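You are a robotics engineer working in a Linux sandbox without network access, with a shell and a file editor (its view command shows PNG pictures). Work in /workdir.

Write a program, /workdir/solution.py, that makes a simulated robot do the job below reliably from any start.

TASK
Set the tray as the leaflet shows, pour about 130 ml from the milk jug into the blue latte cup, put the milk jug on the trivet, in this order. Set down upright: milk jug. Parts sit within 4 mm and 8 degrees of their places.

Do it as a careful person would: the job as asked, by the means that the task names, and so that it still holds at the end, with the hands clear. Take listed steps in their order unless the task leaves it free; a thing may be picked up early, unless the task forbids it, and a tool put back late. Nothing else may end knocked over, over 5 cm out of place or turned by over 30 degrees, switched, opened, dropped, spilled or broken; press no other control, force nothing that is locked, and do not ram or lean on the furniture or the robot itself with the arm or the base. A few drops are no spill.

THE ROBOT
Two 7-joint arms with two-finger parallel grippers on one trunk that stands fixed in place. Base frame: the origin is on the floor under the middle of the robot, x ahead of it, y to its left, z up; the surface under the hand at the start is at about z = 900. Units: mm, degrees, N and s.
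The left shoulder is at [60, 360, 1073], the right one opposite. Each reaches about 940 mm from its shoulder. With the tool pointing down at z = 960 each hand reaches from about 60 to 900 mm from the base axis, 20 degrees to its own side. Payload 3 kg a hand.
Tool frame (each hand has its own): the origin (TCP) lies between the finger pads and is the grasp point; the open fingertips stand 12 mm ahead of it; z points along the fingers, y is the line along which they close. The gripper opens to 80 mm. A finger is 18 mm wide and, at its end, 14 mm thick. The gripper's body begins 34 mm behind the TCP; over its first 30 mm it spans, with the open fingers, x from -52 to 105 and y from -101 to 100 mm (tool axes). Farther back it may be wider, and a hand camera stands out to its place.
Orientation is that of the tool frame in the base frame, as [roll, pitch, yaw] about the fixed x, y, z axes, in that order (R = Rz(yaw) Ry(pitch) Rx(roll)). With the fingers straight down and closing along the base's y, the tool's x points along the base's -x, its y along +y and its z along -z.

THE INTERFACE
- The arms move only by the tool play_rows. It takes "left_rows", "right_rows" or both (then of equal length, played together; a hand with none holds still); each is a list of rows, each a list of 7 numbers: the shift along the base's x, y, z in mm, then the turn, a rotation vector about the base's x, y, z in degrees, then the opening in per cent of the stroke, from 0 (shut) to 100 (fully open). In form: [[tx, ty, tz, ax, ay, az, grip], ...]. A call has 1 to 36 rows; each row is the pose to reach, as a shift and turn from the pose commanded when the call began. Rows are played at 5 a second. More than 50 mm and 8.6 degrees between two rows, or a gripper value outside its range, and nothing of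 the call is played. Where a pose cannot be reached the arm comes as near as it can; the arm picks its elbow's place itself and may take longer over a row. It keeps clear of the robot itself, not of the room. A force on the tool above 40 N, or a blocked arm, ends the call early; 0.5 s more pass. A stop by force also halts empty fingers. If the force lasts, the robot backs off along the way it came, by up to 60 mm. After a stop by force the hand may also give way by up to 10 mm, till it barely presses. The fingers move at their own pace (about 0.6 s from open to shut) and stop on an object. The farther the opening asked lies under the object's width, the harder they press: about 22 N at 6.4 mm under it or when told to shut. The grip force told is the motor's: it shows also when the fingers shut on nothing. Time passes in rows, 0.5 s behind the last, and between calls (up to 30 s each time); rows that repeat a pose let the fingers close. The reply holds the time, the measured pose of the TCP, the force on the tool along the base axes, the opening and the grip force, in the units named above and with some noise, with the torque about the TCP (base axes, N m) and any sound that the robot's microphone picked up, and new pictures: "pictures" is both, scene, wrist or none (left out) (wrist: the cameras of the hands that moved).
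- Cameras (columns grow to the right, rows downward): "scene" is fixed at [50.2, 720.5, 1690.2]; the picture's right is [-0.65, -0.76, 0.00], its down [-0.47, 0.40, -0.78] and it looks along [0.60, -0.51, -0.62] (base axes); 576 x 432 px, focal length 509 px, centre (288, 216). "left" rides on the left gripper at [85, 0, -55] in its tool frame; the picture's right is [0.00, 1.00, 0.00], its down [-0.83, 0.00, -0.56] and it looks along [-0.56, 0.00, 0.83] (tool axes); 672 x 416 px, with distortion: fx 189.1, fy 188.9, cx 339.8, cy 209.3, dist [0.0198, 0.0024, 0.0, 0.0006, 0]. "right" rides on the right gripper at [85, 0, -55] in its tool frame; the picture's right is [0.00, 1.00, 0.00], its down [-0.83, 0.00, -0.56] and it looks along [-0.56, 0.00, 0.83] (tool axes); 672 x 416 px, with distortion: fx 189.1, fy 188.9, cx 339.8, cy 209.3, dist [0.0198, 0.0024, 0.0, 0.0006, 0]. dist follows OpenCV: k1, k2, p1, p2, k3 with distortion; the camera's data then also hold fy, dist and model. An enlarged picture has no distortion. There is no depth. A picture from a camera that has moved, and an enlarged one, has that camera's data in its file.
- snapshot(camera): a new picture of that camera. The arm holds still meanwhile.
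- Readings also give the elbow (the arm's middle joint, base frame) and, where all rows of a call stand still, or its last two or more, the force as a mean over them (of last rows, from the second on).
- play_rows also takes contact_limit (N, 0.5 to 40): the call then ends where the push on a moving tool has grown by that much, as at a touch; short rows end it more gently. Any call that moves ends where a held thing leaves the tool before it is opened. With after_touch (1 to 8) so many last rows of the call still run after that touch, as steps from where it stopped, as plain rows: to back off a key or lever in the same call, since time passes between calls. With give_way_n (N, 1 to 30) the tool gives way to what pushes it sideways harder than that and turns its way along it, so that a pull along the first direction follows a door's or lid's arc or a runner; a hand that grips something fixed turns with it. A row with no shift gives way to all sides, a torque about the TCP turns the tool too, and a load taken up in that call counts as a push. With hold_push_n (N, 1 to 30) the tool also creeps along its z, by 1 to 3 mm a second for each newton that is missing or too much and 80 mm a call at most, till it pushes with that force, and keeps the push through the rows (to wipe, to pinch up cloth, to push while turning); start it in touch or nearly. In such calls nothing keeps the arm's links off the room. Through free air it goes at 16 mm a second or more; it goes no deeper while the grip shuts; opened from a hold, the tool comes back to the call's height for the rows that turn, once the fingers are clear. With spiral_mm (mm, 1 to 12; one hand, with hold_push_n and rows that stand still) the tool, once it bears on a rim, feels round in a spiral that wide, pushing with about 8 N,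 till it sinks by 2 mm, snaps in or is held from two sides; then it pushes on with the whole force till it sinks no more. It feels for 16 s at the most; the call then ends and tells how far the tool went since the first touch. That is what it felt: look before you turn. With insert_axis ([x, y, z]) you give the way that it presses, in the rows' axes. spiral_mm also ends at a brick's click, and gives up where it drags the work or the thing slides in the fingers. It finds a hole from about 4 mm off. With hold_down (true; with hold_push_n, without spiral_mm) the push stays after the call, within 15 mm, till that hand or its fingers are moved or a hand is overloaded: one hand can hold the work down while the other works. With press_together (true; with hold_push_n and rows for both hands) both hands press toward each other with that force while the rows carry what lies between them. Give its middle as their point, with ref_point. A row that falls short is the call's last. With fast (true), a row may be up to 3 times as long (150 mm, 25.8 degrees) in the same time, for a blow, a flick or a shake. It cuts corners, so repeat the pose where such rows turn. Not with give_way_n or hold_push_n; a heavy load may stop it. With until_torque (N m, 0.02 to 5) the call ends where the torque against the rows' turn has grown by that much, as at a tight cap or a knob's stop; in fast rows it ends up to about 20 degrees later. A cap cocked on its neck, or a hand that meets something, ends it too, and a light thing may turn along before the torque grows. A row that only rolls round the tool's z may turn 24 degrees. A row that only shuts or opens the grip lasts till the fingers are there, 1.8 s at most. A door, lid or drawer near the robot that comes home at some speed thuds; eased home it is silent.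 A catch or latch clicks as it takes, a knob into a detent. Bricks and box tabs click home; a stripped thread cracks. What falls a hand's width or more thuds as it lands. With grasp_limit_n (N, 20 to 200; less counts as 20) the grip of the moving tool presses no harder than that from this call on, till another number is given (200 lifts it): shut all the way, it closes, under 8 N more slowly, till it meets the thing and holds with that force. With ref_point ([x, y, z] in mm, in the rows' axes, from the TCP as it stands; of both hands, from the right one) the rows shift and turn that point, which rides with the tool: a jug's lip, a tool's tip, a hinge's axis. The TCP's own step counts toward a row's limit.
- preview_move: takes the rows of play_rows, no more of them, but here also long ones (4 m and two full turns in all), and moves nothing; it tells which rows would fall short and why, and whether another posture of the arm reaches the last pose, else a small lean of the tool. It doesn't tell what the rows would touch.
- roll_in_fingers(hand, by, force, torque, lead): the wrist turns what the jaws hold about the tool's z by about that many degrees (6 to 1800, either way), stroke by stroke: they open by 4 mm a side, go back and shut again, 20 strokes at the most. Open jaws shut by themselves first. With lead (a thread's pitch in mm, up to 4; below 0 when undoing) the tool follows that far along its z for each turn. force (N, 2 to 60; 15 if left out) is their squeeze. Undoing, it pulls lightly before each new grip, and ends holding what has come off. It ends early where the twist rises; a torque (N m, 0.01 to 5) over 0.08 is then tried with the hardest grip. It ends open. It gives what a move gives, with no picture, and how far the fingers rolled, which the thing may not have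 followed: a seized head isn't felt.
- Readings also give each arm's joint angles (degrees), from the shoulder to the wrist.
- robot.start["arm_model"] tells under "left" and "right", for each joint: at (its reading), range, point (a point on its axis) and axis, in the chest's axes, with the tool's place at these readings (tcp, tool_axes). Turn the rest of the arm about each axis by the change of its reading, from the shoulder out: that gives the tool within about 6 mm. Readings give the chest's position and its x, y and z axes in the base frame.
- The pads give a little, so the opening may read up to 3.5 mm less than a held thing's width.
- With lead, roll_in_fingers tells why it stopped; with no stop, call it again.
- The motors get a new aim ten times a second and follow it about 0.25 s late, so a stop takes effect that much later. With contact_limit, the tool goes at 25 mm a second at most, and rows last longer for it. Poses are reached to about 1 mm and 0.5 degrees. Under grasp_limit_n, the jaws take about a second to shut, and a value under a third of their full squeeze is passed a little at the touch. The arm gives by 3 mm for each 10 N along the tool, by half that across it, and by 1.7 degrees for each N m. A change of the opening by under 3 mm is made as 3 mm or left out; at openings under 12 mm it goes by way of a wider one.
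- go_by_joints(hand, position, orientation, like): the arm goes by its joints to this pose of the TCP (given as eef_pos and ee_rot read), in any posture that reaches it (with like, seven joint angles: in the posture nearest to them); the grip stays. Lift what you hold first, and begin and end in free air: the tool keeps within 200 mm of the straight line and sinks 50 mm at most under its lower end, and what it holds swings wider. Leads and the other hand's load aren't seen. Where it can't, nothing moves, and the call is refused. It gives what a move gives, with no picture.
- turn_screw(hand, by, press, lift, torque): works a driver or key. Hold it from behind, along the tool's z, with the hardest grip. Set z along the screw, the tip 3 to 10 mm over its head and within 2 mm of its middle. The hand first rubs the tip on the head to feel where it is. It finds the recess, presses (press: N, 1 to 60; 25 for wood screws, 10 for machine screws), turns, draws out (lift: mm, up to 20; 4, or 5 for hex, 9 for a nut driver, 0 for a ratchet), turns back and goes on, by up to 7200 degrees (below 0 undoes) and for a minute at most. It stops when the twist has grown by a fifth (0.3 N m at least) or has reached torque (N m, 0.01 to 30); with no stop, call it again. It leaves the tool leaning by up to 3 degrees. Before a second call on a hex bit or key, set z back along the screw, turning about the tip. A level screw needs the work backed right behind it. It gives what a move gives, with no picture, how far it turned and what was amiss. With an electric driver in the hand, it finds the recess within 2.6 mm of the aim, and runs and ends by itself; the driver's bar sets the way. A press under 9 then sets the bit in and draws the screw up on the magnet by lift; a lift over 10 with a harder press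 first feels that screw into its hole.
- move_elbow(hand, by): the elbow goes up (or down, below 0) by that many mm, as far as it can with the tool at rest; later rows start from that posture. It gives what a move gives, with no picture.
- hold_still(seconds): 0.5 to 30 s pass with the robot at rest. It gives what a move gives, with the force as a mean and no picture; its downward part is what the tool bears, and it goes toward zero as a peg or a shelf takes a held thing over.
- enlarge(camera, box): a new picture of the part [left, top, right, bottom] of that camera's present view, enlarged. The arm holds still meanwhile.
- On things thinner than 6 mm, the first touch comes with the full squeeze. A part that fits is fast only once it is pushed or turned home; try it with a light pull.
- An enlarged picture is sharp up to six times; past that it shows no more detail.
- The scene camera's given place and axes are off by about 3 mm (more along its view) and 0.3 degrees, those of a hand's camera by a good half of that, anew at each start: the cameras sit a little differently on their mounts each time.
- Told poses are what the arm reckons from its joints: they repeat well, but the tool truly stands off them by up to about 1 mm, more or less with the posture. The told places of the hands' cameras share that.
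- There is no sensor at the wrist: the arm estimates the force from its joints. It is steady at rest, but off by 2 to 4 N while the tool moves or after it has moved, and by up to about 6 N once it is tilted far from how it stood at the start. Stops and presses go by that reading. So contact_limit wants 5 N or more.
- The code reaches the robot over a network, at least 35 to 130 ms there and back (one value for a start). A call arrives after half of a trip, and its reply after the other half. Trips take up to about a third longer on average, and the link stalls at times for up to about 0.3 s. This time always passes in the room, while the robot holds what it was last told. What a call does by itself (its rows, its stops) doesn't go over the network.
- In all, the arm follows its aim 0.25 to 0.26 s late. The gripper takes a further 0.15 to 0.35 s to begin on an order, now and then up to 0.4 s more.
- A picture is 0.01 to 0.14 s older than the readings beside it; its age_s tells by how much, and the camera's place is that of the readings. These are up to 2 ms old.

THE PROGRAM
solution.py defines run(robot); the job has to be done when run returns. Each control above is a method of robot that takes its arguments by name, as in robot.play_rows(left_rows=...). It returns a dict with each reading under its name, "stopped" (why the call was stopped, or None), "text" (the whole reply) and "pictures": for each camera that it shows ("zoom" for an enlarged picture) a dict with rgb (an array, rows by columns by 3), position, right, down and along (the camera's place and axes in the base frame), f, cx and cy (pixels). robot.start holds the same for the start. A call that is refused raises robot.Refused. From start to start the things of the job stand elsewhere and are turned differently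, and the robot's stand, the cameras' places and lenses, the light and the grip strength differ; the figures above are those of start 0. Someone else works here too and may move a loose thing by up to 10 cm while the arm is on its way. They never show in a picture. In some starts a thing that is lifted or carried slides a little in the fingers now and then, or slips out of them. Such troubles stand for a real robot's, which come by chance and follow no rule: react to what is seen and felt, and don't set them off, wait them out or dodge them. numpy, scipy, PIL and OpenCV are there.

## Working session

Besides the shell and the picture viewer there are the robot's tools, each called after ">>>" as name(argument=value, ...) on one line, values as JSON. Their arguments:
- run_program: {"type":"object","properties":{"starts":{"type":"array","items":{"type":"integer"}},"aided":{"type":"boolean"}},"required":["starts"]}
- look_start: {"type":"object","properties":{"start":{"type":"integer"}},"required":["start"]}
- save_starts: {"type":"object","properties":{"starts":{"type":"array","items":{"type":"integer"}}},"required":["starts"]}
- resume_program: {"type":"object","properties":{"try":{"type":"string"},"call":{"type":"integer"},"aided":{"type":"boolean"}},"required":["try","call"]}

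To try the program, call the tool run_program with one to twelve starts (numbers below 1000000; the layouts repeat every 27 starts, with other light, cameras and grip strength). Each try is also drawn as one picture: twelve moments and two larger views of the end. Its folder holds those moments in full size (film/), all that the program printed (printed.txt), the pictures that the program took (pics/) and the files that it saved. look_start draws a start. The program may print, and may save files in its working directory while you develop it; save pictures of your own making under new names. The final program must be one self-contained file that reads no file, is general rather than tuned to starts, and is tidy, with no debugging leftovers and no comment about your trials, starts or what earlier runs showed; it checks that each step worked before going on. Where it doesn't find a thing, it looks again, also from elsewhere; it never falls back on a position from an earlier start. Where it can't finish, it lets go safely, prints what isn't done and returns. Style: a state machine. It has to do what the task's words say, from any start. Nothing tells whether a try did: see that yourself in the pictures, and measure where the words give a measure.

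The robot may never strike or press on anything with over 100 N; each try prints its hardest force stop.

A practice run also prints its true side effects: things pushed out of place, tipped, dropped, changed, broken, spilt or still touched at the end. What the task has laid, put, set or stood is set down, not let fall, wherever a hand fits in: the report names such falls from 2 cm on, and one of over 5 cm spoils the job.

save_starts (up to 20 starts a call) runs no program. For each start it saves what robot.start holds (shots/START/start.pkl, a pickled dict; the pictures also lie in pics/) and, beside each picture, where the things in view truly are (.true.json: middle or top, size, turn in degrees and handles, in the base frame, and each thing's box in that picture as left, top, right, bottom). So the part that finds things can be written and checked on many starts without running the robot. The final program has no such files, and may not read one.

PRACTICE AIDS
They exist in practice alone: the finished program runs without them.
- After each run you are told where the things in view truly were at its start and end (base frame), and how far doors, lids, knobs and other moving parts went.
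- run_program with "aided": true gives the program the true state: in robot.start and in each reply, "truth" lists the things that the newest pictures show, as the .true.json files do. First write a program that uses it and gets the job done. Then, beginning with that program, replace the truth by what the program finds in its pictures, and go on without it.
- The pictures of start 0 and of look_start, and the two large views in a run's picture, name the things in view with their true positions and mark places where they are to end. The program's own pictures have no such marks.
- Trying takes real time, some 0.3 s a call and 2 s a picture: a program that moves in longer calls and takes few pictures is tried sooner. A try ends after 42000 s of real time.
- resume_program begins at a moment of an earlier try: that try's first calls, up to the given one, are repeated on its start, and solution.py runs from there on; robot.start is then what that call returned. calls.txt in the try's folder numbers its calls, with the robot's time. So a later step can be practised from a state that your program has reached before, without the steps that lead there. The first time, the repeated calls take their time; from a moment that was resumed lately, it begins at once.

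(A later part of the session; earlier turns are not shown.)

```bash
cd /workdir && cat src/40_views* src/50_fit* src/55_looks*
```

```text
# ---------------------------------------------------------------- pictures

def camera_pose(picture):
    return frame(picture["position"], vec(picture["right"], picture["down"], picture["along"]).T)


def hand_solids(opening):
    """What of a hand can hide things from its own camera, in the tool frame."""
    solids = [box((-25, 25), (-101, 101), (-34, -56))]
    for side in (-1, 1):
        inner = side * (opening / 2 - 1)
        solids += [box((-10, 10), (inner, inner + side * 16), (-5, FINGERTIP + 1)),
                   box((-12, 12), (inner, inner + side * 28), (-34, -5))]
    return solids


class View:
    """An enlarged picture from a hand's camera."""

    def __init__(self, picture, tool, opening, offset=np.zeros(3), white=np.ones(3)):
        self.rgb = np.asarray(picture["rgb"], np.float32) / np.float32(white)
        self.camera = frame(tool[:3, :3] @ offset) @ camera_pose(picture)
        self.eye = place_of(self.camera)
        self.focal, self.middle = picture["f"], vec(picture["cx"], picture["cy"]) - 0.5
        self.tool = tool
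        self.blinds = [solid.placed(tool) for solid in hand_solids(opening)]
        self.blurred = {}

    def project(self, points):
        local = (points - self.eye) @ self.camera[:3, :3]
        return self.middle + self.focal * local[..., :2] / np.maximum(local[..., 2:], 1)

    def scale(self, points):
        """Pixels to the millimetre at the points."""
        return self.focal / np.maximum((points - self.eye) @ self.camera[:3, 2], 1)

    def shows(self, points, solids=()):
        """Which of the points lie in the picture with nothing in front of them."""
        pixels = self.project(points)
        seen = ((pixels > 2) & (pixels < vec(self.rgb.shape[1::-1]) - 3)).all(-1)
        for solid in [*self.blinds, *solids]:
            seen &= ~solid.blocks(self.eye, points)
        return seen

    def colours(self, pixels, blur=1.0):
        blur = 2 ** (round(2 * np.log2(max(blur, 0.7))) / 2)
        if blur not in self.blurred:
            self.blurred[blur] = cv2.GaussianBlur(self.rgb, (0, 0), blur)
        count = pixels.size // 2
        where = np.resize(pixels.astype(np.float32), (count // 1024 + 1, 1024, 2))
        found = cv2.remap(self.blurred[blur], where, None, cv2.INTER_LINEAR, borderMode=cv2.BORDER_REPLICATE)
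        return found.reshape(-1, 3)[:count].reshape(pixels.shape[:-1] + (3,))


class Camera:
    """The camera on one hand."""

    def __init__(self, arm, picture):
        self.arm = arm
        self.mount = inverse(arm.pose) @ camera_pose(picture)
        self.focal, self.middle = picture["f"], vec(picture["cx"], picture["cy"])
        self.bulge = picture.get("dist", [0])[0]
        self.size = vec(np.shape(picture["rgb"])[1::-1])
        self.offset = np.zeros(3)

    def view(self, points):
        """A new picture, enlarged so that the points just fit in."""
        local = apply(inverse(self.arm.pose @ self.mount), points)
        slopes = local[:, :2] / np.maximum(local[:, 2:], 1)
        pixels = self.middle + self.focal * slopes * (1 + self.bulge * length(slopes)[:, None] ** 2)
        low, high = np.clip(pixels.min(0), 0, self.size), np.clip(pixels.max(0), 0, self.size)
        half = self.size / 2 * np.clip(((high - low) / self.size).max(), 1 / 6, 1)
        centre = np.clip((low + high) / 2, half, self.size - half)
        corners = np.concatenate([centre - half, centre + half]).round().astype(int)
        picture = self.arm.link.call("enlarge", camera=self.arm.side, box=corners.tolist())["pictures"]["zoom"]
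        return View(picture, self.offset, self.arm.pose, self.arm.opening)

    def stands(self, eye, points, solids):
        """Free tool poses, the easiest first, with the camera near the eye and the points clear of the fingers."""
        spin, heading, tilt, back, rise = grid(range(0, 360, 30), range(0, 360, 60), (0, 15, 30), (0, 70, 150), (0, 60))
        keep = (tilt > 0) | (heading == 0)
        inward = unit((self.arm.kinematics.points[0] - eye) * (1, 1, 0))
        axes = hand_axes(heading, tilt, spin + heading)[keep]
        eyes = eye + back[keep, None] * inward + rise[keep, None] * UP
        tools = frame(eyes) @ axes @ frame(-place_of(self.mount))
        rays = (points - eyes[:, None]) @ axes[:, :3, :3]
        ahead = np.degrees(np.arctan2(-rays[..., 0], rays[..., 2]))
        aside = np.degrees(np.arcsin(unit(rays)[..., 1]))
        outside = np.maximum(np.maximum(-8 - ahead, ahead - 45), np.abs(aside) - 45).max(1)
        cost = np.maximum(outside, -6) / 12 + (back / 200 + rise / 200 + tilt / 150)[keep]
        best = np.argsort(cost)[:240]
        best = best[clearance(solids, apply(tools[best], hand_skin(FULL_OPENING))) > 8][:90]
        if len(best) == 0:
            return []
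        cost = cost[best] + self.arm.rate(tools[best])[0]
        return [tools[best[i]] for i in np.argsort(cost) if np.isfinite(cost[i])]
# ---------------------------------------------------------------- fitting shapes to pictures

TOP, SIDE, INSIDE = (0, 1), (1, 0), (-1, 0)


def edge(corners, z=0.0, faces=(TOP, SIDE), spacing=3.0, weight=1.0):
    """Points on a line through the corners, each with its direction, its two faces and its weight.

    A face is given by how far it looks out (to the right of the line) and up. An edge shows where one of its
    faces is turned to the eye.
    """
    corners = vec(corners)
    if corners.shape[1] == 2:
        corners = np.column_stack([corners, np.full(len(corners), z)])
    way = np.concatenate([[0], np.cumsum(length(np.diff(corners, axis=0)))])
    count = max(2, round(way[-1] / spacing))
    stops = (np.arange(count) + 0.5) * way[-1] / count
    before, points, after = [np.stack([np.interp(stops + d, way, c) for c in corners.T], -1) for d in (-0.3, 0, 0.3)]
    along = unit(after - before)
    out = unit(np.cross(along, UP))
    normals = [np.broadcast_to(f if len(f) == 3 else f[0] * out + f[1] * UP, out.shape) for f in (faces[0], faces[-1])]
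    return np.column_stack([points, along, *normals, np.full(count, weight)])


def oval(x, y=None, middle=(0, 0), span=(0, 360)):
    angle = np.radians(np.linspace(*span, 145))
    return middle + np.stack([x * np.cos(angle), (y or x) * np.sin(angle)], -1)


def oblong(x, y, radius=0.0, middle=(0, 0)):
    arcs = [oval(radius, middle=vec(sx * (x - radius), sy * (y - radius)) + middle, span=(90 * i, 90 * i + 90))
            for i, (sx, sy) in enumerate(((1, 1), (-1, 1), (-1, -1), (1, -1)))]
    return np.concatenate(arcs + [arcs[0][:1]])


class Look:
    """How a thing shows in pictures.

    It is fitted by its edges, or by the outline of a smooth bulk. It is first spotted by a round patch
    (x, z and radius) of some tint: ranges of lightness, redness and blueness, as logarithms against the counter.
    """

    def __init__(self, edges=(), bulk=None, patch=(0, 0, 0), tint=None, spins=(0,), lean=0):
        self.edges = np.concatenate(edges) if edges else None
        self.bulk, self.tint, self.spins, self.lean = bulk, tint, spins, lean
        self.patch, self.radius = vec(patch[0], 0, patch[1]), patch[2]
        points = bulk if bulk is not None else self.edges[:, :3]
        self.middle = vec(0, 0, np.mean(points[:, 2]))
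        self.size = length(points - self.middle).max()

    def seen_from(self, poses, eye):
        """For each pose the edge points, their directions and their weights (none where hidden), in the room."""
        eyes = (eye - place_of(poses))[:, None] @ poses[:, :3, :3]
        if self.bulk is not None:
            ray = unit(eyes - self.middle)
            first = unit(np.cross(ray, (0.6, 0.8, 0)))
            circle = oval(1.0)[:-1:4]
            outward = circle[:, :1] * first + circle[:, 1:] * np.cross(ray, first)
            points = self.bulk[np.argmax(outward @ self.bulk.T, -1)]
            along, weights = np.cross(ray, outward), np.ones(points.shape[:2])
        else:
            points, along, one, other, weights = np.split(self.edges, (3, 6, 9, 12), 1)
            rays = unit(eyes - points)
            facing = np.maximum((rays * one).sum(-1), (rays * other).sum(-1))
            weights = weights[:, 0] * np.clip(8 * facing, 0, 1)
        return apply(poses, points), along @ np.swapaxes(poses[:, :3, :3], 1, 2), weights

    def likeness(self, colours):
        """How well each colour goes with the tint, from 0 to 1."""
        red, green, blue = np.moveaxis(np.log(colours + 0.025), -1, 0)
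        tints = np.stack([(red + green + blue) / 3, red - green, blue - green], -1)
        low, high = vec(self.tint).T
        return np.exp(-0.5 * length((tints - np.clip(tints, low, high)) / (0.25, 0.05, 0.07)) ** 2)

    def tinted(self, poses, views, solids=()):
        """For each pose, how much of the patch has the right tint."""
        spread = np.concatenate([oval(part * self.radius)[:-1:18] for part in (0.3, 0.55, 0.75)])
        points = apply(poses, self.patch + np.column_stack([spread, np.zeros(len(spread))]))
        seen = np.array([view.shows(points, solids) for view in views])
        alike = np.array([self.likeness(view.colours(view.project(points), 1.4)) for view in views])
        return (seen * alike).sum((0, 2)) / np.maximum(seen.sum((0, 2)), 4)


def spots(look, views, middle, half, solids=(), count=8):
    """The likeliest places of a thing's patch on a level square: well tinted, with edges all round."""
    step = look.radius / 5
    line = step * np.arange(-int(half / step) - 7, int(half / step) + 8)
    points = middle + np.stack([*np.meshgrid(line, line), np.zeros((len(line),) * 2)], -1)
    total, seen = np.zeros((2, len(line), len(line)))
    for view in views:
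        colours = view.colours(view.project(points), 0.4 * step * np.median(view.scale(points)))
        shown = view.shows(points, solids).astype(np.float32)
        down, across = np.gradient(np.log(colours + 0.1), axis=(0, 1))
        ringed = 0.0
        for x, y in oval(1.0)[:-1:12]:
            change = length(x * across + y * down) ** 2
            clear = cv2.dilate(change / (change + 0.07 ** 2), np.ones((3, 3)))
            ringed += np.roll(clear, (-round(5 * y), -round(5 * x)), (0, 1)) / 12
        cover = cv2.blur(shown, (9, 9)) ** 2
        total += cover * ringed ** 2 * np.sqrt(cv2.blur(look.likeness(colours) * shown, (7, 7)) + 1e-6)
        seen += cover
    merit = cv2.GaussianBlur(total / np.maximum(seen, 1), (0, 0), 1.0)[7:-7, 7:-7]
    peaks = np.argwhere((merit >= cv2.dilate(merit, np.ones((7, 7)))) & (merit > 0.15 * merit.max() + 0.002))
    peaks = peaks[np.argsort(-merit[tuple(peaks.T)])[:count]] + 7
    return points[tuple(peaks.T)]


def nearest_edges(view, pixels, normals, reach):
    """How far along each normal the picture has an edge, and how sure that is; the reach is in pixels."""
    step = max(reach / 2, 0.7)
    stops = step * np.arange(-7, 8, dtype=np.float32)
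    colours = view.colours(pixels[..., None, :].astype(np.float32) + normals[..., None, :].astype(np.float32) * stops[:, None],
                           0.7 * step)
    change = (colours[..., 2:, :] - colours[..., :-2, :]) / (colours.mean(-2, keepdims=True) + 0.1)
    change = change + 1.5 * (change - change.mean(-1, keepdims=True))
    before, after = np.roll(change, 1, 1), np.roll(change, -1, 1)
    contrast = np.sqrt(squared((2 * change + before + after) / 4) / 3)
    clutter = np.minimum(squared(change - before), squared(change - after))[..., 1:-1] / 3
    left, middle, right = contrast[..., :-2], contrast[..., 1:-1], contrast[..., 2:]
    peaks = (middle >= left) & (middle > right)
    offsets = stops[2:-2] + step * np.clip((right - left) / np.maximum(4 * middle - 2 * left - 2 * right, 1e-6), -0.5, 0.5)
    clear = middle ** 2 / (middle ** 2 + 0.04 ** 2 + (0.3 * contrast.max(-1, keepdims=True)) ** 2 + 2 * clutter)
    votes = peaks * clear * np.exp(-0.5 * (offsets / reach) ** 2)
    sharp = votes ** 2
    return (sharp * offsets).sum(-1) / (sharp.sum(-1) + 1e-9), votes.max(-1)


def fit(look, starts, views, reach, doubt, solids=(), drift=1.0):
    """Moves each start pose till the thing's edges lie on those in the views.

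    The reach (mm) is how far off a start may be, the doubt how freely it may shift (mm) and turn (degrees).
    Each view may drift a little, as the cameras are not quite where they are said to be.
    Returns the poses and, for each, the share of the edges that the pictures bear out.
    """
    poses, count = np.array(starts), 6 + 3 * len(views)
    centres = at(poses, *look.middle)
    play = []
    for view in views:
        sideways = (0.3 + 0.002 * length(view.eye - centres.mean(0))) * view.scale(centres).mean()
        play += [sideways, sideways, 0.25 / look.size]
    stiffness = 1 / np.concatenate([doubt[:3], np.radians(doubt[3:]), drift * vec(play) + 1e-6]) ** 2
    drifts = np.zeros((len(poses), len(views), 3))
    for radius in np.concatenate([np.geomspace(reach, 0.5, int(3 * np.log2(reach / 0.5)) + 2), [0.5, 0.5]]):
        centres = at(poses, *look.middle)
        moved = np.concatenate([centres - at(starts, *look.middle), np.radians(turn_between(starts, poses)),
                                drifts.reshape(len(poses), -1)], 1)
        matrix, pull = np.tile(np.diag(stiffness), (len(poses), 1, 1)), -stiffness * moved
        borne, shown, whole = np.zeros((3, len(poses)))
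        for i, view in enumerate(views):
            points, along, weights = look.seen_from(poses, view.eye)
            whole += weights.sum(1)
            weights = weights * view.shows(points, solids)
            pixels = view.project(points)
            normals = unit(view.project(points + 0.1 * along) - pixels)[..., ::-1] * (1, -1)
            spread = max(radius * np.median(view.scale(centres)), 1.2)
            outward = pixels - view.project(centres)[:, None]
            drifted = pixels + drifts[:, i, None, :2] + drifts[:, i, None, 2:] * outward
            offsets, sure = nearest_edges(view, drifted, normals, spread)
            slope = np.concatenate([normals, -(normals * (pixels - view.middle)).sum(-1, keepdims=True) / view.focal], -1)
            slope = view.scale(points)[..., None] * slope @ view.camera[:3, :3].T
            rates = np.zeros(points.shape[:2] + (count,))
            rates[..., :3], rates[..., 3:6] = slope, np.cross(points - centres[:, None], slope)
            rates[..., 6 + 3 * i:8 + 3 * i], rates[..., 8 + 3 * i] = normals, (normals * outward).sum(-1)
            trusted = rates * (weights * sure * 40 / weights.shape[1] / spread ** 2)[..., None]
            matrix += np.swapaxes(trusted, 1, 2) @ rates
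            pull += (trusted * offsets[..., None]).sum(1)
            borne, shown = borne + (weights * sure).sum(1), shown + weights.sum(1)
        change = np.linalg.solve(matrix, pull[..., None])[..., 0]
        poses = frame(centres + change[:, :3]) @ turn(np.degrees(change[:, 3:6])) @ frame(-centres) @ poses
        drifts += change[:, 6:].reshape(drifts.shape)
    return poses, borne / np.maximum(shown, 0.35 * whole + 1e-9)


def jitter(pose, look, millimetres, degrees=0.0, count=12):
    """The pose, and others close to it."""
    noise = np.random.default_rng(0).normal(size=(count, 6)) * np.minimum(np.arange(count), 1)[:, None]
    centre = at(pose, *look.middle)
    return frame(centre + noise[:, :3] * millimetres) @ turn(noise[:, 3:] * degrees) @ frame(-centre) @ pose


def best_fit(look, starts, views, reach, doubt, solids=(), drift=1.0):
    """The best of the fits from these starts, polished, and how well it shows."""
    poses, borne = fit(look, starts, views, reach, doubt, solids, drift)
    near = jitter(poses[np.argmax(borne)], look, np.minimum(doubt[:3] / 2, 1.3), np.minimum(doubt[3:] / 2, 1.5))
    poses, borne = fit(look, near, views, 1.0, doubt, solids, drift)
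    best = np.argmax(borne)
    return poses[best], borne[best] * min(1.0, 2.5 * look.tinted(poses[[best]], views, solids)[0])


def search(look, views, middle, half, solids=()):
    """Poses that the thing may have within the square, the likeliest first, each with how well it shows."""
    leans = np.concatenate([[(0, 0, 0)], level(oval(look.lean)[:-1:24], 0)]) if look.lean else np.zeros((1, 3))
    turns = (turn(leans)[:, None] @ rz(vec(look.spins))).reshape(-1, 4, 4)
    doubt = vec(100, 100, 6 if look.size < 100 else 0.5, look.lean / 2 + 0.3, look.lean / 2 + 0.3, 30)
    found = []
    for spot in spots(look, views, middle + look.patch * UP, half, solids):
        near = [view for view in views if view.shows(spot, solids)]
        if near:
            poses, borne = fit(look, frame(spot) @ turns @ frame(-look.patch), near, look.radius / 3, doubt, solids)
            starts = poses[np.argmax(borne)] @ rz(vec(look.spins))
            found.append(best_fit(look, starts, near, look.radius / 10 + 1, doubt, solids))
    return sorted(found, key=lambda pair: -pair[1])


def face_up(pose):
    """The pose of the sugar cube, taken from the face that it most nearly stands on."""
    turns = frame(axes=Rotation.create_group("O").as_matrix())
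    poses = pose @ shift(z=8) @ turns @ shift(z=-8)
    return poses[np.argmin(tilt_of(poses) + 0.01 * length(turn_between(pose, poses)))]
def dish_edges(rim, z, floor, foot):
    return [edge(oval(rim), z), edge(oval(rim - 2.5), z, (TOP, INSIDE), weight=0.5),
            edge(oval(floor), 8, [(-0.85, 0.53)], weight=0.6), edge(oval(foot), 0, [(0.85, -0.45)], weight=0.3)]


def recess_edges(corners):
    return [edge(corners, 16, [TOP], 6), edge(corners, 11, [INSIDE], 6, 0.5)]


def mirrored(corners):
    return np.concatenate([corners, vec(corners)[::-1] * (1, -1, 1)])


def level(corners, z):
    return np.column_stack([corners, np.full(len(corners), z)])


ALL_ROUND = range(0, 360, 15)
LOOKS = {
    TRAY: Look([edge(oblong(165, 95, 14), 16, spacing=10), edge(oblong(165, 95, 14), 0, [SIDE], 14, 0.5),
                *recess_edges(oval(31.5, middle=(-78, 0))), *recess_edges(oval(21.3, middle=(48, 34))),
                *recess_edges(oval(16.3, middle=(122, 34))), *recess_edges(oblong(64.7, 13.7, 13.7, (80, -52)))],
               patch=(70, 16, 95), tint=((-1.7, -0.6), (0.15, 0.42), (-0.28, 0)), spins=range(0, 360, 30)),
    TRIVET: Look([edge(oval(56), 7.7, spacing=6), edge(oval(55.6), 0, [SIDE], 6, 0.5),
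                  edge(oval(50), 8, [TOP], 8, 0.5), edge(oval(48), 8, [TOP], 8, 0.5)],
                 patch=(0, 8, 56), tint=((-1.3, -0.5), (0.2, 0.4), (-0.6, -0.25))),
    SAUCER: Look([edge(oval(70), 21, spacing=6), edge(oval(67.5), 21, [TOP], 6)],
                 patch=(0, 21, 70), tint=((-0.8, 0.5), (-0.1, 0.08), (-0.08, 0.3)), lean=15),
    BISCUIT_DISH: Look(dish_edges(28.85, 21.7, 17.8, 19.2),
                       patch=(0, 17, 29), tint=((-2.3, -0.5), (-0.8, -0.17), (-0.35, 0.1)), lean=30),
    SUGAR_DISH: Look(dish_edges(23.8, 18.8, 14, 14.7),
                     patch=(0, 15, 24), tint=((-2.5, -0.5), (-0.7, 0), (0.3, 1.3)), lean=30),
    BISCUIT: Look(bulk=np.concatenate([level(oval(r), z) for r, z in (
                      (14.3, 0), (16.3, 3), (16.7, 6), (15.8, 10), (13.7, 13.5), (10.2, 16.5), (5, 18.5))]),
                  patch=(0, 8, 16), tint=((-1.4, -0.3), (0.18, 0.4), (-0.7, -0.32)), lean=30),
    SUGAR: Look([edge(oblong(7.75, 7.75), 15.8, spacing=2), edge(oblong(7.7, 7.7), 0.2, [SIDE], 2, 0.7),
                 *[edge([(7.7 * x, 7.7 * y, 0), (7.7 * x, 7.7 * y, 16)], faces=[(x, 0, 0), (0, y, 0)], spacing=2)
                   for x in (-1, 1) for y in (-1, 1)]],
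                patch=(0, 12, 10), tint=((-1, 0.3), (-0.08, 0.07), (-0.08, 0.25)), spins=(0, 30, 60), lean=30),
    SPOON: Look([edge(oval(16, 11, (-44, 0), (12, 348)), 6),
                 edge([(-10, 1.8), (-28, 1.8)], 5.5), edge([(-28, -1.8), (-10, -1.8)], 5.5),
                 edge(oblong(35, 4.75, 1, (25, 0)), 7.3, weight=0.6),
                 edge(oblong(35, 4.7, 1, (25, 0)), 0.5, [SIDE], weight=0.4)],
                patch=(-44, 6, 13), tint=((-1.5, 0.5), (-0.1, 0.1), (-0.1, 0.3)), spins=ALL_ROUND),
    CUP: Look([edge(oval(49.9, span=(18, 342)), 64, spacing=5), edge(oval(46), 64, (TOP, INSIDE), 5, 0.6),
               edge(mirrored([(49, -13, 63), (54, -9.5, 62), (61, -7.5, 62), (72, -7, 61), (80, -7, 56), (84, -5, 48),
                              (85, 0, 46)]), weight=1.3)],
              patch=(0, 64, 50), tint=((-3, -0.8), (-0.7, 0.3), (0.3, 1.5)), spins=ALL_ROUND),
    JUG: Look([edge(np.concatenate([level(oval(40.7, span=(-135, 135)), 109), mirrored(
                   [(-28.8, 28.8, 109), (-36, 20.5, 109), (-42, 14.5, 109), (-50, 9, 108), (-56, 4, 107), (-57.5, 0, 107)])]),
                    spacing=4),
               edge(oval(44), 0, [SIDE], 6, 0.5), edge([(45, -9), (71, -9)], 103), edge([(71, 9), (45, 9)], 103),
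               *[edge([(73, y, 100), (73, y, 34)], faces=[(1, 0, 0), (0, y / 9, 0)], spacing=4) for y in (-9, 9)]],
              patch=(0, 109, 41), tint=((-1.2, 0.5), (-0.1, 0.15), (-0.15, 0.2)), spins=ALL_ROUND),
}
OPEN_FINGERS = Look([edge(vec(line) * (1, side, 1), faces=[(1, 0, 0)], spacing=1) for side in (-1, 1) for line in (
    [(9.6, 40, 8.7), (9.6, 52.5, 8.7)], [(9.7, 48.8, -5.6), (9.7, 48.8, 7.9)], [(9.7, 53.7, -5.6), (9.7, 53.7, 7.9)],
    [(-6.7, 47.5, -6.7), (8.3, 47.5, -6.7)], [(-7.5, 39.5, -6.3), (-7.5, 46.5, -6.3)],
    [(9.9, 48.6, -8.1), (9.9, 55.6, -19.1)], [(9.9, 56.2, -8.1), (9.9, 61.6, -16.6)],
    [(-8.5, 48.2, -8.3), (-8.5, 54.2, -17.8)])])
```

```bash
cd /workdir && cat dev/x0.py dev/x1.py
```

```text
# dev base: truth + logging
import pickle
np.set_printoptions(precision=1,suppress=True,linewidth=200)
SIZE_Z={TRAY:16,BOARD:19,TRIVET:8,SAUCER:21,BISCUIT_DISH:22,SUGAR_DISH:19,BISCUIT:19,SUGAR:16,SPOON:8,CUP:65,JUG:110}
OFFX={CUP:17.5,JUG:9}
def true_pose(t,lean_dir=None):
    n=t['name']; T=frame(t['centre'])
    tilt=t['tilt'] if n!=SUGAR else abs(wrapped(t['tilt'],90))
    if tilt>1 and lean_dir is not None: T=T@turn(np.cross(UP,lean_dir)*tilt)
    return T@rz(t['yaw'])@shift(-OFFX.get(n,0),0,-SIZE_Z[n]/2)
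ARM_MODEL={'left': {'at': [10.01, -13.76, 8.97, 93.08, 2.16, 100.48, 19.12], 'range': [[-164.0, 164.0], [-99.0, 99.0], [-164.0, 164.0], [6.0, 174.0], [-164.0, 164.0], [-33.0, 179.0], [-209.0, 119.0]], 'point': [[60.0, 360.0, 0.0], [60.0, 360.0, 0.0], [-14.0, 373.1, 306.9], [61.7, 346.6, 326.3], [403.1, 224.9, 477.4], [403.1, 224.9, 477.4], [486.3, 196.1, 370.5]], 'axis': [[0.0, 0.0, -1.0], [0.1739, 0.9848, 0.0], [0.2343, -0.0414, -0.9713], [0.3209, 0.9464, 0.0371], [-0.9289, 0.3221, -0.1824], [0.3276, 0.9448, 0.0], [-0.0005, 0.0001, 1.0]], 'slides': [False, False, False, False, False, False, False], 'tcp': [486.4, 196.1, 270.5], 'tool_axes': [[-1.0, 0.0001, -0.0005], [0.0001, 1.0, -0.0001], [0.0005, -0.0001, -1.0]]}, 'right': {'at': [2.89, -7.69, -0.94, 93.46, -0.13, 94.25, 1.96], 'range': [[-164.0, 164.0], [-99.0, 99.0], [-164.0, 164.0], [6.0, 174.0], [-164.0, 164.0], [-33.0, 179.0], [-209.0, 119.0]], 'point': [[60.0, -360.0, 0.0], [60.0, -360.0, 0.0], [17.8, -362.1, 313.2], [99.5, -359.4, 324.2], [476.1, -346.7, 434.8], [476.1, -346.7, 434.8], [564.0, -343.8, 327.8]], 'axis': [[0.0, 0.0, 1.0], [-0.0504, 0.9987, 0.0], [-0.1337, -0.0067, 0.991], [-0.0341, 0.9994, 0.0022], [0.9967, 0.0339, 0.0739], [-0.034, 0.9994, -0.0001], [-0.0002, -0.0001, -1.0]], 'slides': [False, False, False, False, False, False, False], 'tcp': [564.0, -343.8, 227.8], 'tool_axes': [[-1.0, 0.0002, 0.0002], [0.0002, 1.0, -0.0001], [-0.0002, -0.0001, -1.0]]}}
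class DevLink(Link):
    def __init__(s,robot):
        super().__init__(robot); s.readings.setdefault('arm_model',ARM_MODEL); s.T={}; s.log=[]; s.n=0; s.tag=''; s.note(robot.start)
    def note(s,r):
        tr=r.get('truth')
        if tr:
            for t in (tr['things'] if isinstance(tr,dict) else tr): s.T[t['name']]=t
    def call(s,name,**a):
        r=super().call(name,**a); s.n+=1; s.note(r)
        if name in('snapshot','enlarge'):
            k='zoom' if name=='enlarge' else a['camera']
            s.log.append(dict(pic={**r['pictures'][k],'rgb':None,'png':cv2.imencode('.png',r['pictures'][k]['rgb'])[1]} if r['pictures'][k] else None,hand=a['camera'],tag=s.tag,truth=r.get('truth'),call=s.n,state={k:v for k,v in s.readings.items() if k not in('pictures','truth','text','arm_model')}))
        return r
    def save(s): pickle.dump(s.log,open('log.pkl','wb'))
def st(a): return f"t={a.link.readings['time_s']} n={a.link.n} p={a.reading('eef_pos')} F={a.reading('contact_force')} M={a.reading('moment')} o={a.opening} g={a.reading('grip_force')} q={a.joints.round()}"
def tr(link,n):
    t=link.T[n]; return f"{n} {t['centre']} yaw {t['yaw']} tilt {t['tilt']} z {t['foot_top_z']}"
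CAM=frame((85,0,-55),np.array([[0,1,0],[-0.827,0,-0.562],[-0.562,0,0.827]]).T)
def zoom(arm,P,half,tag=''):
    link=arm.link; link.tag=tag; k=link.robot.start['pictures'].get(arm.side,dict(f=189.1,cx=339.8,cy=209.3,dist=[.0198,.0024]))
    q=apply(inverse(arm.pose@CAM),vec(P)[None])[0]; x,y=q[0]/q[2],q[1]/q[2]; r2=x*x+y*y
    d=k.get('dist',[0,0]); g=1+d[0]*r2+d[1]*r2*r2; H,W=416,672
    u,v=k['cx']+k['f']*x*g,k['cy']+k['f']*y*g; hh=min(H/2,max(H/12,k['f']*half/q[2]*np.sqrt(1+r2))); hw=hh*W/H
    u=np.clip(u,hw,W-hw); v=np.clip(v,hh,H-hh)
    return link.call('enlarge',camera=arm.side,box=[int(u-hw),int(v-hh),int(u+hw),int(v+hh)])
def snap(arm,tag=''):
    arm.link.tag=tag; return arm.link.call('snapshot',camera=arm.side)
def run(robot):
    link=DevLink(robot)
    try: main(link)
    finally: link.save()
_kc=crowding; WHY=[]
def crowding(solids,points,radius=0.0):
    c=_kc(solids,points,radius)
    if np.isinf(c):
        for s in solids:
            if np.isinf(_kc([s],points,radius)):
                g=s.gap(points).min(1)-radius; WHY.append(f"r{radius} solid {place_of(s.pose).round()} {s.half.round()} ends {g[0]:.0f} {g[-1]:.0f} min {g.min():.0f}@{g.argmin()}"); break
    return c
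def about(point,motion): return frame(point)@motion@frame(-vec(point))
class X:
    def __init__(s,link):
        s.link=link; s.arms={h:Arm(link,h) for h in('left','right')}; s.P={}
        s.refresh()
        j=link.T[JUG]['centre']; s.machine=shift(j[0]+137,j[1]+188,900)
    def refresh(s,*names):
        T=s.link.T
        if BOARD in T and BOARD not in s.P: s.P[BOARD]=true_pose(T[BOARD]); s.P[BOARD][2,3]=900
        if BOARD not in s.P and at(true_pose(T[SPOON]))[2]<915: s.P[BOARD]=true_pose(T[TRAY])@shift(375,40,0)
        if BOARD not in s.P: s.P[BOARD]=true_pose(T[SPOON])@shift(41,82,0); s.P[BOARD][2,3]=900
        for n in names or SHAPES:
            if n==BOARD or n not in T: continue
            l=apply(inverse(s.P[BOARD]),vec(T[n]['centre'])[None])[0]; k=int(abs(l[1])-120>abs(l[0])-155)
            s.P[n]=true_pose(T[n],s.P[BOARD][:3,k]*np.sign(l[k]))
    def solids(s,arm,without=()):
        out=[box((-2000,2000),(-2000,2000),(0,900),1)]+[f.placed(s.machine) for f in FURNITURE]
        for n,P in s.P.items():
            if n not in without and n!=arm.held: out+=[q.placed(P,1 if n in(TRAY,BOARD) else 3) for q in SHAPES[n]]
        return out+[q for a in s.arms.values() if a is not arm for q in a.solids()]
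    def go(s,arm,goal,pace=1,without=()):
        WHY.clear(); path=arm.route(goal,s.solids(arm,without))
        if path is None: raise Trouble('no route '+arm.side+str(place_of(arm.pose))+str(place_of(goal))+'\n     '.join(['']+WHY[:9]))
        arm.follow(path,pace)
    def park(s,arm):
        y=400 if arm.side=='left' else -430
        s.go(arm,shift(330,y,1270)@hand_axes(0,0,0))
    def choose(s,name,G,opening,targets,pref=0,arms=None,without=(),raise_=8):
        best=[]
        for arm in arms or s.arms.values():
            skin=hand_skin(opening); picks=s.P[name]@G
            gap=clearance(s.solids(arm,(name,))[:-3],apply(picks,skin)); ok=np.where(gap>0)[0]
            if not len(ok): continue
            c,q=arm.rate(picks[ok]); c=c+(np.zeros(len(G))+pref)[ok]+0.5/(1+gap[ok])
            top=[i for i in np.argsort(c)[:40] if np.isfinite(c[i])]
            if not top: continue
            i,j=[g.astype(int) for g in grid(top,range(len(targets)))]
            places=targets[j]@G[ok[i]]
            gap2=clearance(s.solids(arm,(name,)+tuple(without))[:-3],apply(shift(z=raise_)@places,skin)); k=gap2>0; i,j,places,gap2=i[k],j[k],places[k],gap2[k]
            if not len(i): continue
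            c2,q2=arm.rate(places,q[i],inverse(G[ok[i]])); tot=c[i]+c2+0.5/(1+gap2); b=np.argmin(tot)
            if np.isfinite(tot[b]): best.append((tot[b],arm,G[ok[i[b]]],targets[j[b]],q[i[b]],q2[b],gap[ok[i[b]]],gap2[b]))
        if not best: raise Trouble('no plan '+name)
        b=min(best,key=lambda b:b[0]); print(name,b[1].side,'cost %.2f'%b[0],b[4].round(),b[5].round(),'gaps %.1f %.1f'%b[6:],'tilts',tilt_of(s.P[name]@b[2]@EMPTY).round(),tilt_of(b[3]@b[2]@EMPTY).round())
        return b[1:4]
    def target(s,name):
        base,T=LEAFLET[name]; P=upright(s.P[base]); return frame(place_of(P))@rz(yaw_of(s.P[TRAY]))@T
def across(z,spins,leans,back=PAD_MIDDLE):
    a,l=grid(spins,leans); return shift(z=z)@hand_axes(a,l)@shift(z=-back),np.abs(l)/100
SP=np.arange(0,360,15)
GR={BISCUIT_DISH:(*across(22,SP,(0,12,-12,24,-24,36,-36)),72),SUGAR_DISH:(*across(19,SP,(0,12,-12,24,-24,36,-36)),62),
    BISCUIT:(*across(6,SP,(0,12,-12,24,-24),FINGERTIP),48),SUGAR:(*across(10,(0,90,180,270),(0,12,-12,24,-24),FINGERTIP),30)}
g,c=across(3,(0,180),(0,12,-12),FINGERTIP); GR[SPOON]=(shift(x=3)@g,c,26)
SPINS={SUGAR:(0,90,180,270),SPOON:(0,),CUP:(0,)}
def small(x,name):
    G,pref,opening=GR[name]; link=x.link
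    arm,g,tgt=x.choose(name,G,opening,x.target(name)@rz(vec(list(SPINS.get(name,np.arange(0,360,30))))),pref,without=(BISCUIT_DISH,SUGAR_DISH),raise_=15)
    for a in x.arms.values():
        if a is not arm: x.park(a)
    pick=x.P[name]@g; arm.asked_opening=opening
    x.go(arm,pick@shift(z=-45)); zoom(arm,at(x.P[name],z=10),75 if name==SPOON else 45,name+' before')
    arm.settle_at(pick@shift(z=-15)); t=arm.follow(pick,0.4,touch=8); arm.set_opening(0,4); print(' shut',t,st(arm))
    arm.held,arm.in_hand=name,inverse(arm.pose)@x.P[name]
    arm.follow(shift(z=45)@arm.pose,0.5); zoom(arm,at(arm.pose@arm.in_hand,z=10),75 if name==SPOON else 45,name+' held'); print(' held',tr(link,name),'expected',at(arm.pose@arm.in_hand,z=SIZE_Z[name]/2),arm.opening)
    place=tgt@inverse(arm.in_hand)
    floor={BISCUIT:933,SUGAR:930}.get(name,916)+1
    up=max(0,floor-apply(place,hand_skin(arm.opening))[:,2].min()); place=shift(z=up)@place
    x.go(arm,shift(z=40)@place); zoom(arm,at(tgt,z=25),75,name+' hover')
    err=vec(link.T[name]['centre'])-at(arm.pose@arm.in_hand,z=SIZE_Z[name]/2); err[2]=0; place=frame(-err)@place
    arm.settle_at(shift(z=12)@place); t=arm.follow(place,0.3,touch=6); zoom(arm,at(tgt,z=10),45,name+' down'); print(' down up=%.1f'%up,t,st(arm),tr(link,name))
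    arm.set_opening(arm.opening+10,3); arm.held,arm.in_hand=None,EMPTY
    arm.follow(arm.pose@shift(z=-50),0.5); zoom(arm,at(tgt,z=10),75 if name==SPOON else 45,name+' placed'); print(' placed',tr(link,name),'want',at(tgt,z=SIZE_Z[name]/2)); x.refresh(name,TRAY)
def saucer_grasp(roll): return shift(-70,0,19.5)@hand_axes(0,73,roll)
def wedged(g,w):
    normal=np.sign(g[...,2,1])[...,None]*g[...,:3,1]; tip=at(g,z=13)+1.5*normal; w=np.asarray(w,float)
    width=13*np.sin(np.radians(w))+3*np.cos(np.radians(w))
    return frame(tip)@ry(w)@frame(-tip)@frame(-normal*((width-3)/2)[...,None])@g
def saucer(x):
    link=x.link; name=SAUCER
    a,r=grid(SP,(90,-90)); G=rz(a)@wedged(saucer_grasp(r),47+0*a)
    arm,g,tgt=x.choose(name,G,20,x.target(name)@rz(np.arange(0,360,15.)),raise_=6)
    i=np.argmin(np.abs(G-g).sum((1,2))); a,r=a[i],r[i]
    for o in x.arms.values():
        if o is not arm: x.park(o)
    rest=x.P[name]@rz(a); g0=saucer_grasp(r); tgt=tgt@rz(a)
    def arc(rest,steps): return np.array([rest@about((30,0,0),ry(th))@wedged(g0,max(0,73-t-th)) for th,t in steps])
    pick=arc(rest,[(0,26)])[0]; arm.asked_opening=20
    x.go(arm,pick@shift(z=-45)); zoom(arm,at(rest,z=15),85,'saucer before'); arm.settle_at(pick@shift(z=-20)); t=arm.follow(pick,0.4,touch=8); arm.set_opening(0,4); print(' shut',t,st(arm))
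    arm.follow(arc(rest,[(7,33),(14,40),(22,46)]),0.3); arm.held,arm.in_hand=name,inverse(g0)
    arm.follow(shift(z=30)@arm.pose,0.5); zoom(arm,at(arm.pose@arm.in_hand,z=15),85,'saucer held'); print(' held',tr(link,name),'expected',at(arm.pose@arm.in_hand,z=10.5),arm.opening)
    x.go(arm,shift(z=35)@arc(tgt,[(22,51)])[0],0.7); snap(arm,'saucer hover')
    err=vec(link.T[name]['centre'])-at(arm.pose@arm.in_hand,z=10.5); print(' err',err); err[2]=0; tgt=frame(-err)@tgt@shift(-1,0,0.5)
    arm.settle_at(shift(z=10)@arc(tgt,[(20,48)])[0]); arm.follow(arc(tgt,[(17,46),(11,40),(5,32)]),0.15); print(st(arm))
    for w in(14,19,24): arm.set_opening(w)
    arm.held,arm.in_hand=None,EMPTY; arm.follow(arm.pose@shift(z=-45),0.4); zoom(arm,at(tgt,z=15),85,'saucer placed'); print(' placed',tr(link,name),tr(link,TRAY)); x.refresh(name,TRAY); print(' want',place_of(x.target(name)))
def cup(x):
    link=x.link; name=CUP
    a,l,r=grid(np.r_[35:330:10],(0,12,-12,24,-24),(0,180))
    G=rz(a)@shift(47.2,0,58)@ry(10)@hand_axes(90,l,r)@shift(z=-PAD_MIDDLE)
    arm,g,tgt=x.choose(name,G,26,x.target(name)[None],np.abs(l)/100,raise_=0)
    for o in x.arms.values():
        if o is not arm: x.park(o)
    pick=x.P[name]@g; arm.asked_opening=26; print(' grasp at',bearing(place_of(g)))
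    x.go(arm,pick@shift(z=-32)); zoom(arm,at(x.P[name],z=55),75,'cup before'); arm.follow(pick,0.4,touch=8); arm.set_opening(0,4); print(' shut',st(arm))
    arm.held,arm.in_hand=name,inverse(arm.pose)@x.P[name]
    arm.follow(shift(z=12)@arm.pose,0.2); snap(arm,'cup held'); print(' held',tr(link,name),'expected',at(arm.pose@arm.in_hand,17.5,0,32.5),arm.opening)
    place=tgt@inverse(arm.in_hand); x.go(arm,shift(z=25)@place,0.5); snap(arm,'cup hover'); print(' hover',tr(link,name),'expected',at(arm.pose@arm.in_hand,17.5,0,32.5),st(arm))
    t=arm.follow(shift(z=-3)@place,0.2,touch=7); snap(arm,'cup down'); print(' down',t,tr(link,name),place_of(place),st(arm)); arm.set_opening(22,3); arm.held,arm.in_hand=None,EMPTY
    arm.follow(arm.pose@shift(z=-60),0.4); zoom(arm,at(tgt,z=50),90,'cup placed'); print(' placed',tr(link,name),'want',at(tgt,17.5,0,32.5),yaw_of(tgt),tr(link,SAUCER)); x.refresh(name,TRAY,SAUCER)
def main(link):
    x=X(link)
    saucer(x)
    for n in(BISCUIT_DISH,BISCUIT,SUGAR_DISH,SUGAR,SPOON): small(x,n)
    cup(x)
    for a in x.arms.values(): x.park(a)
    print('calls',link.n)
```

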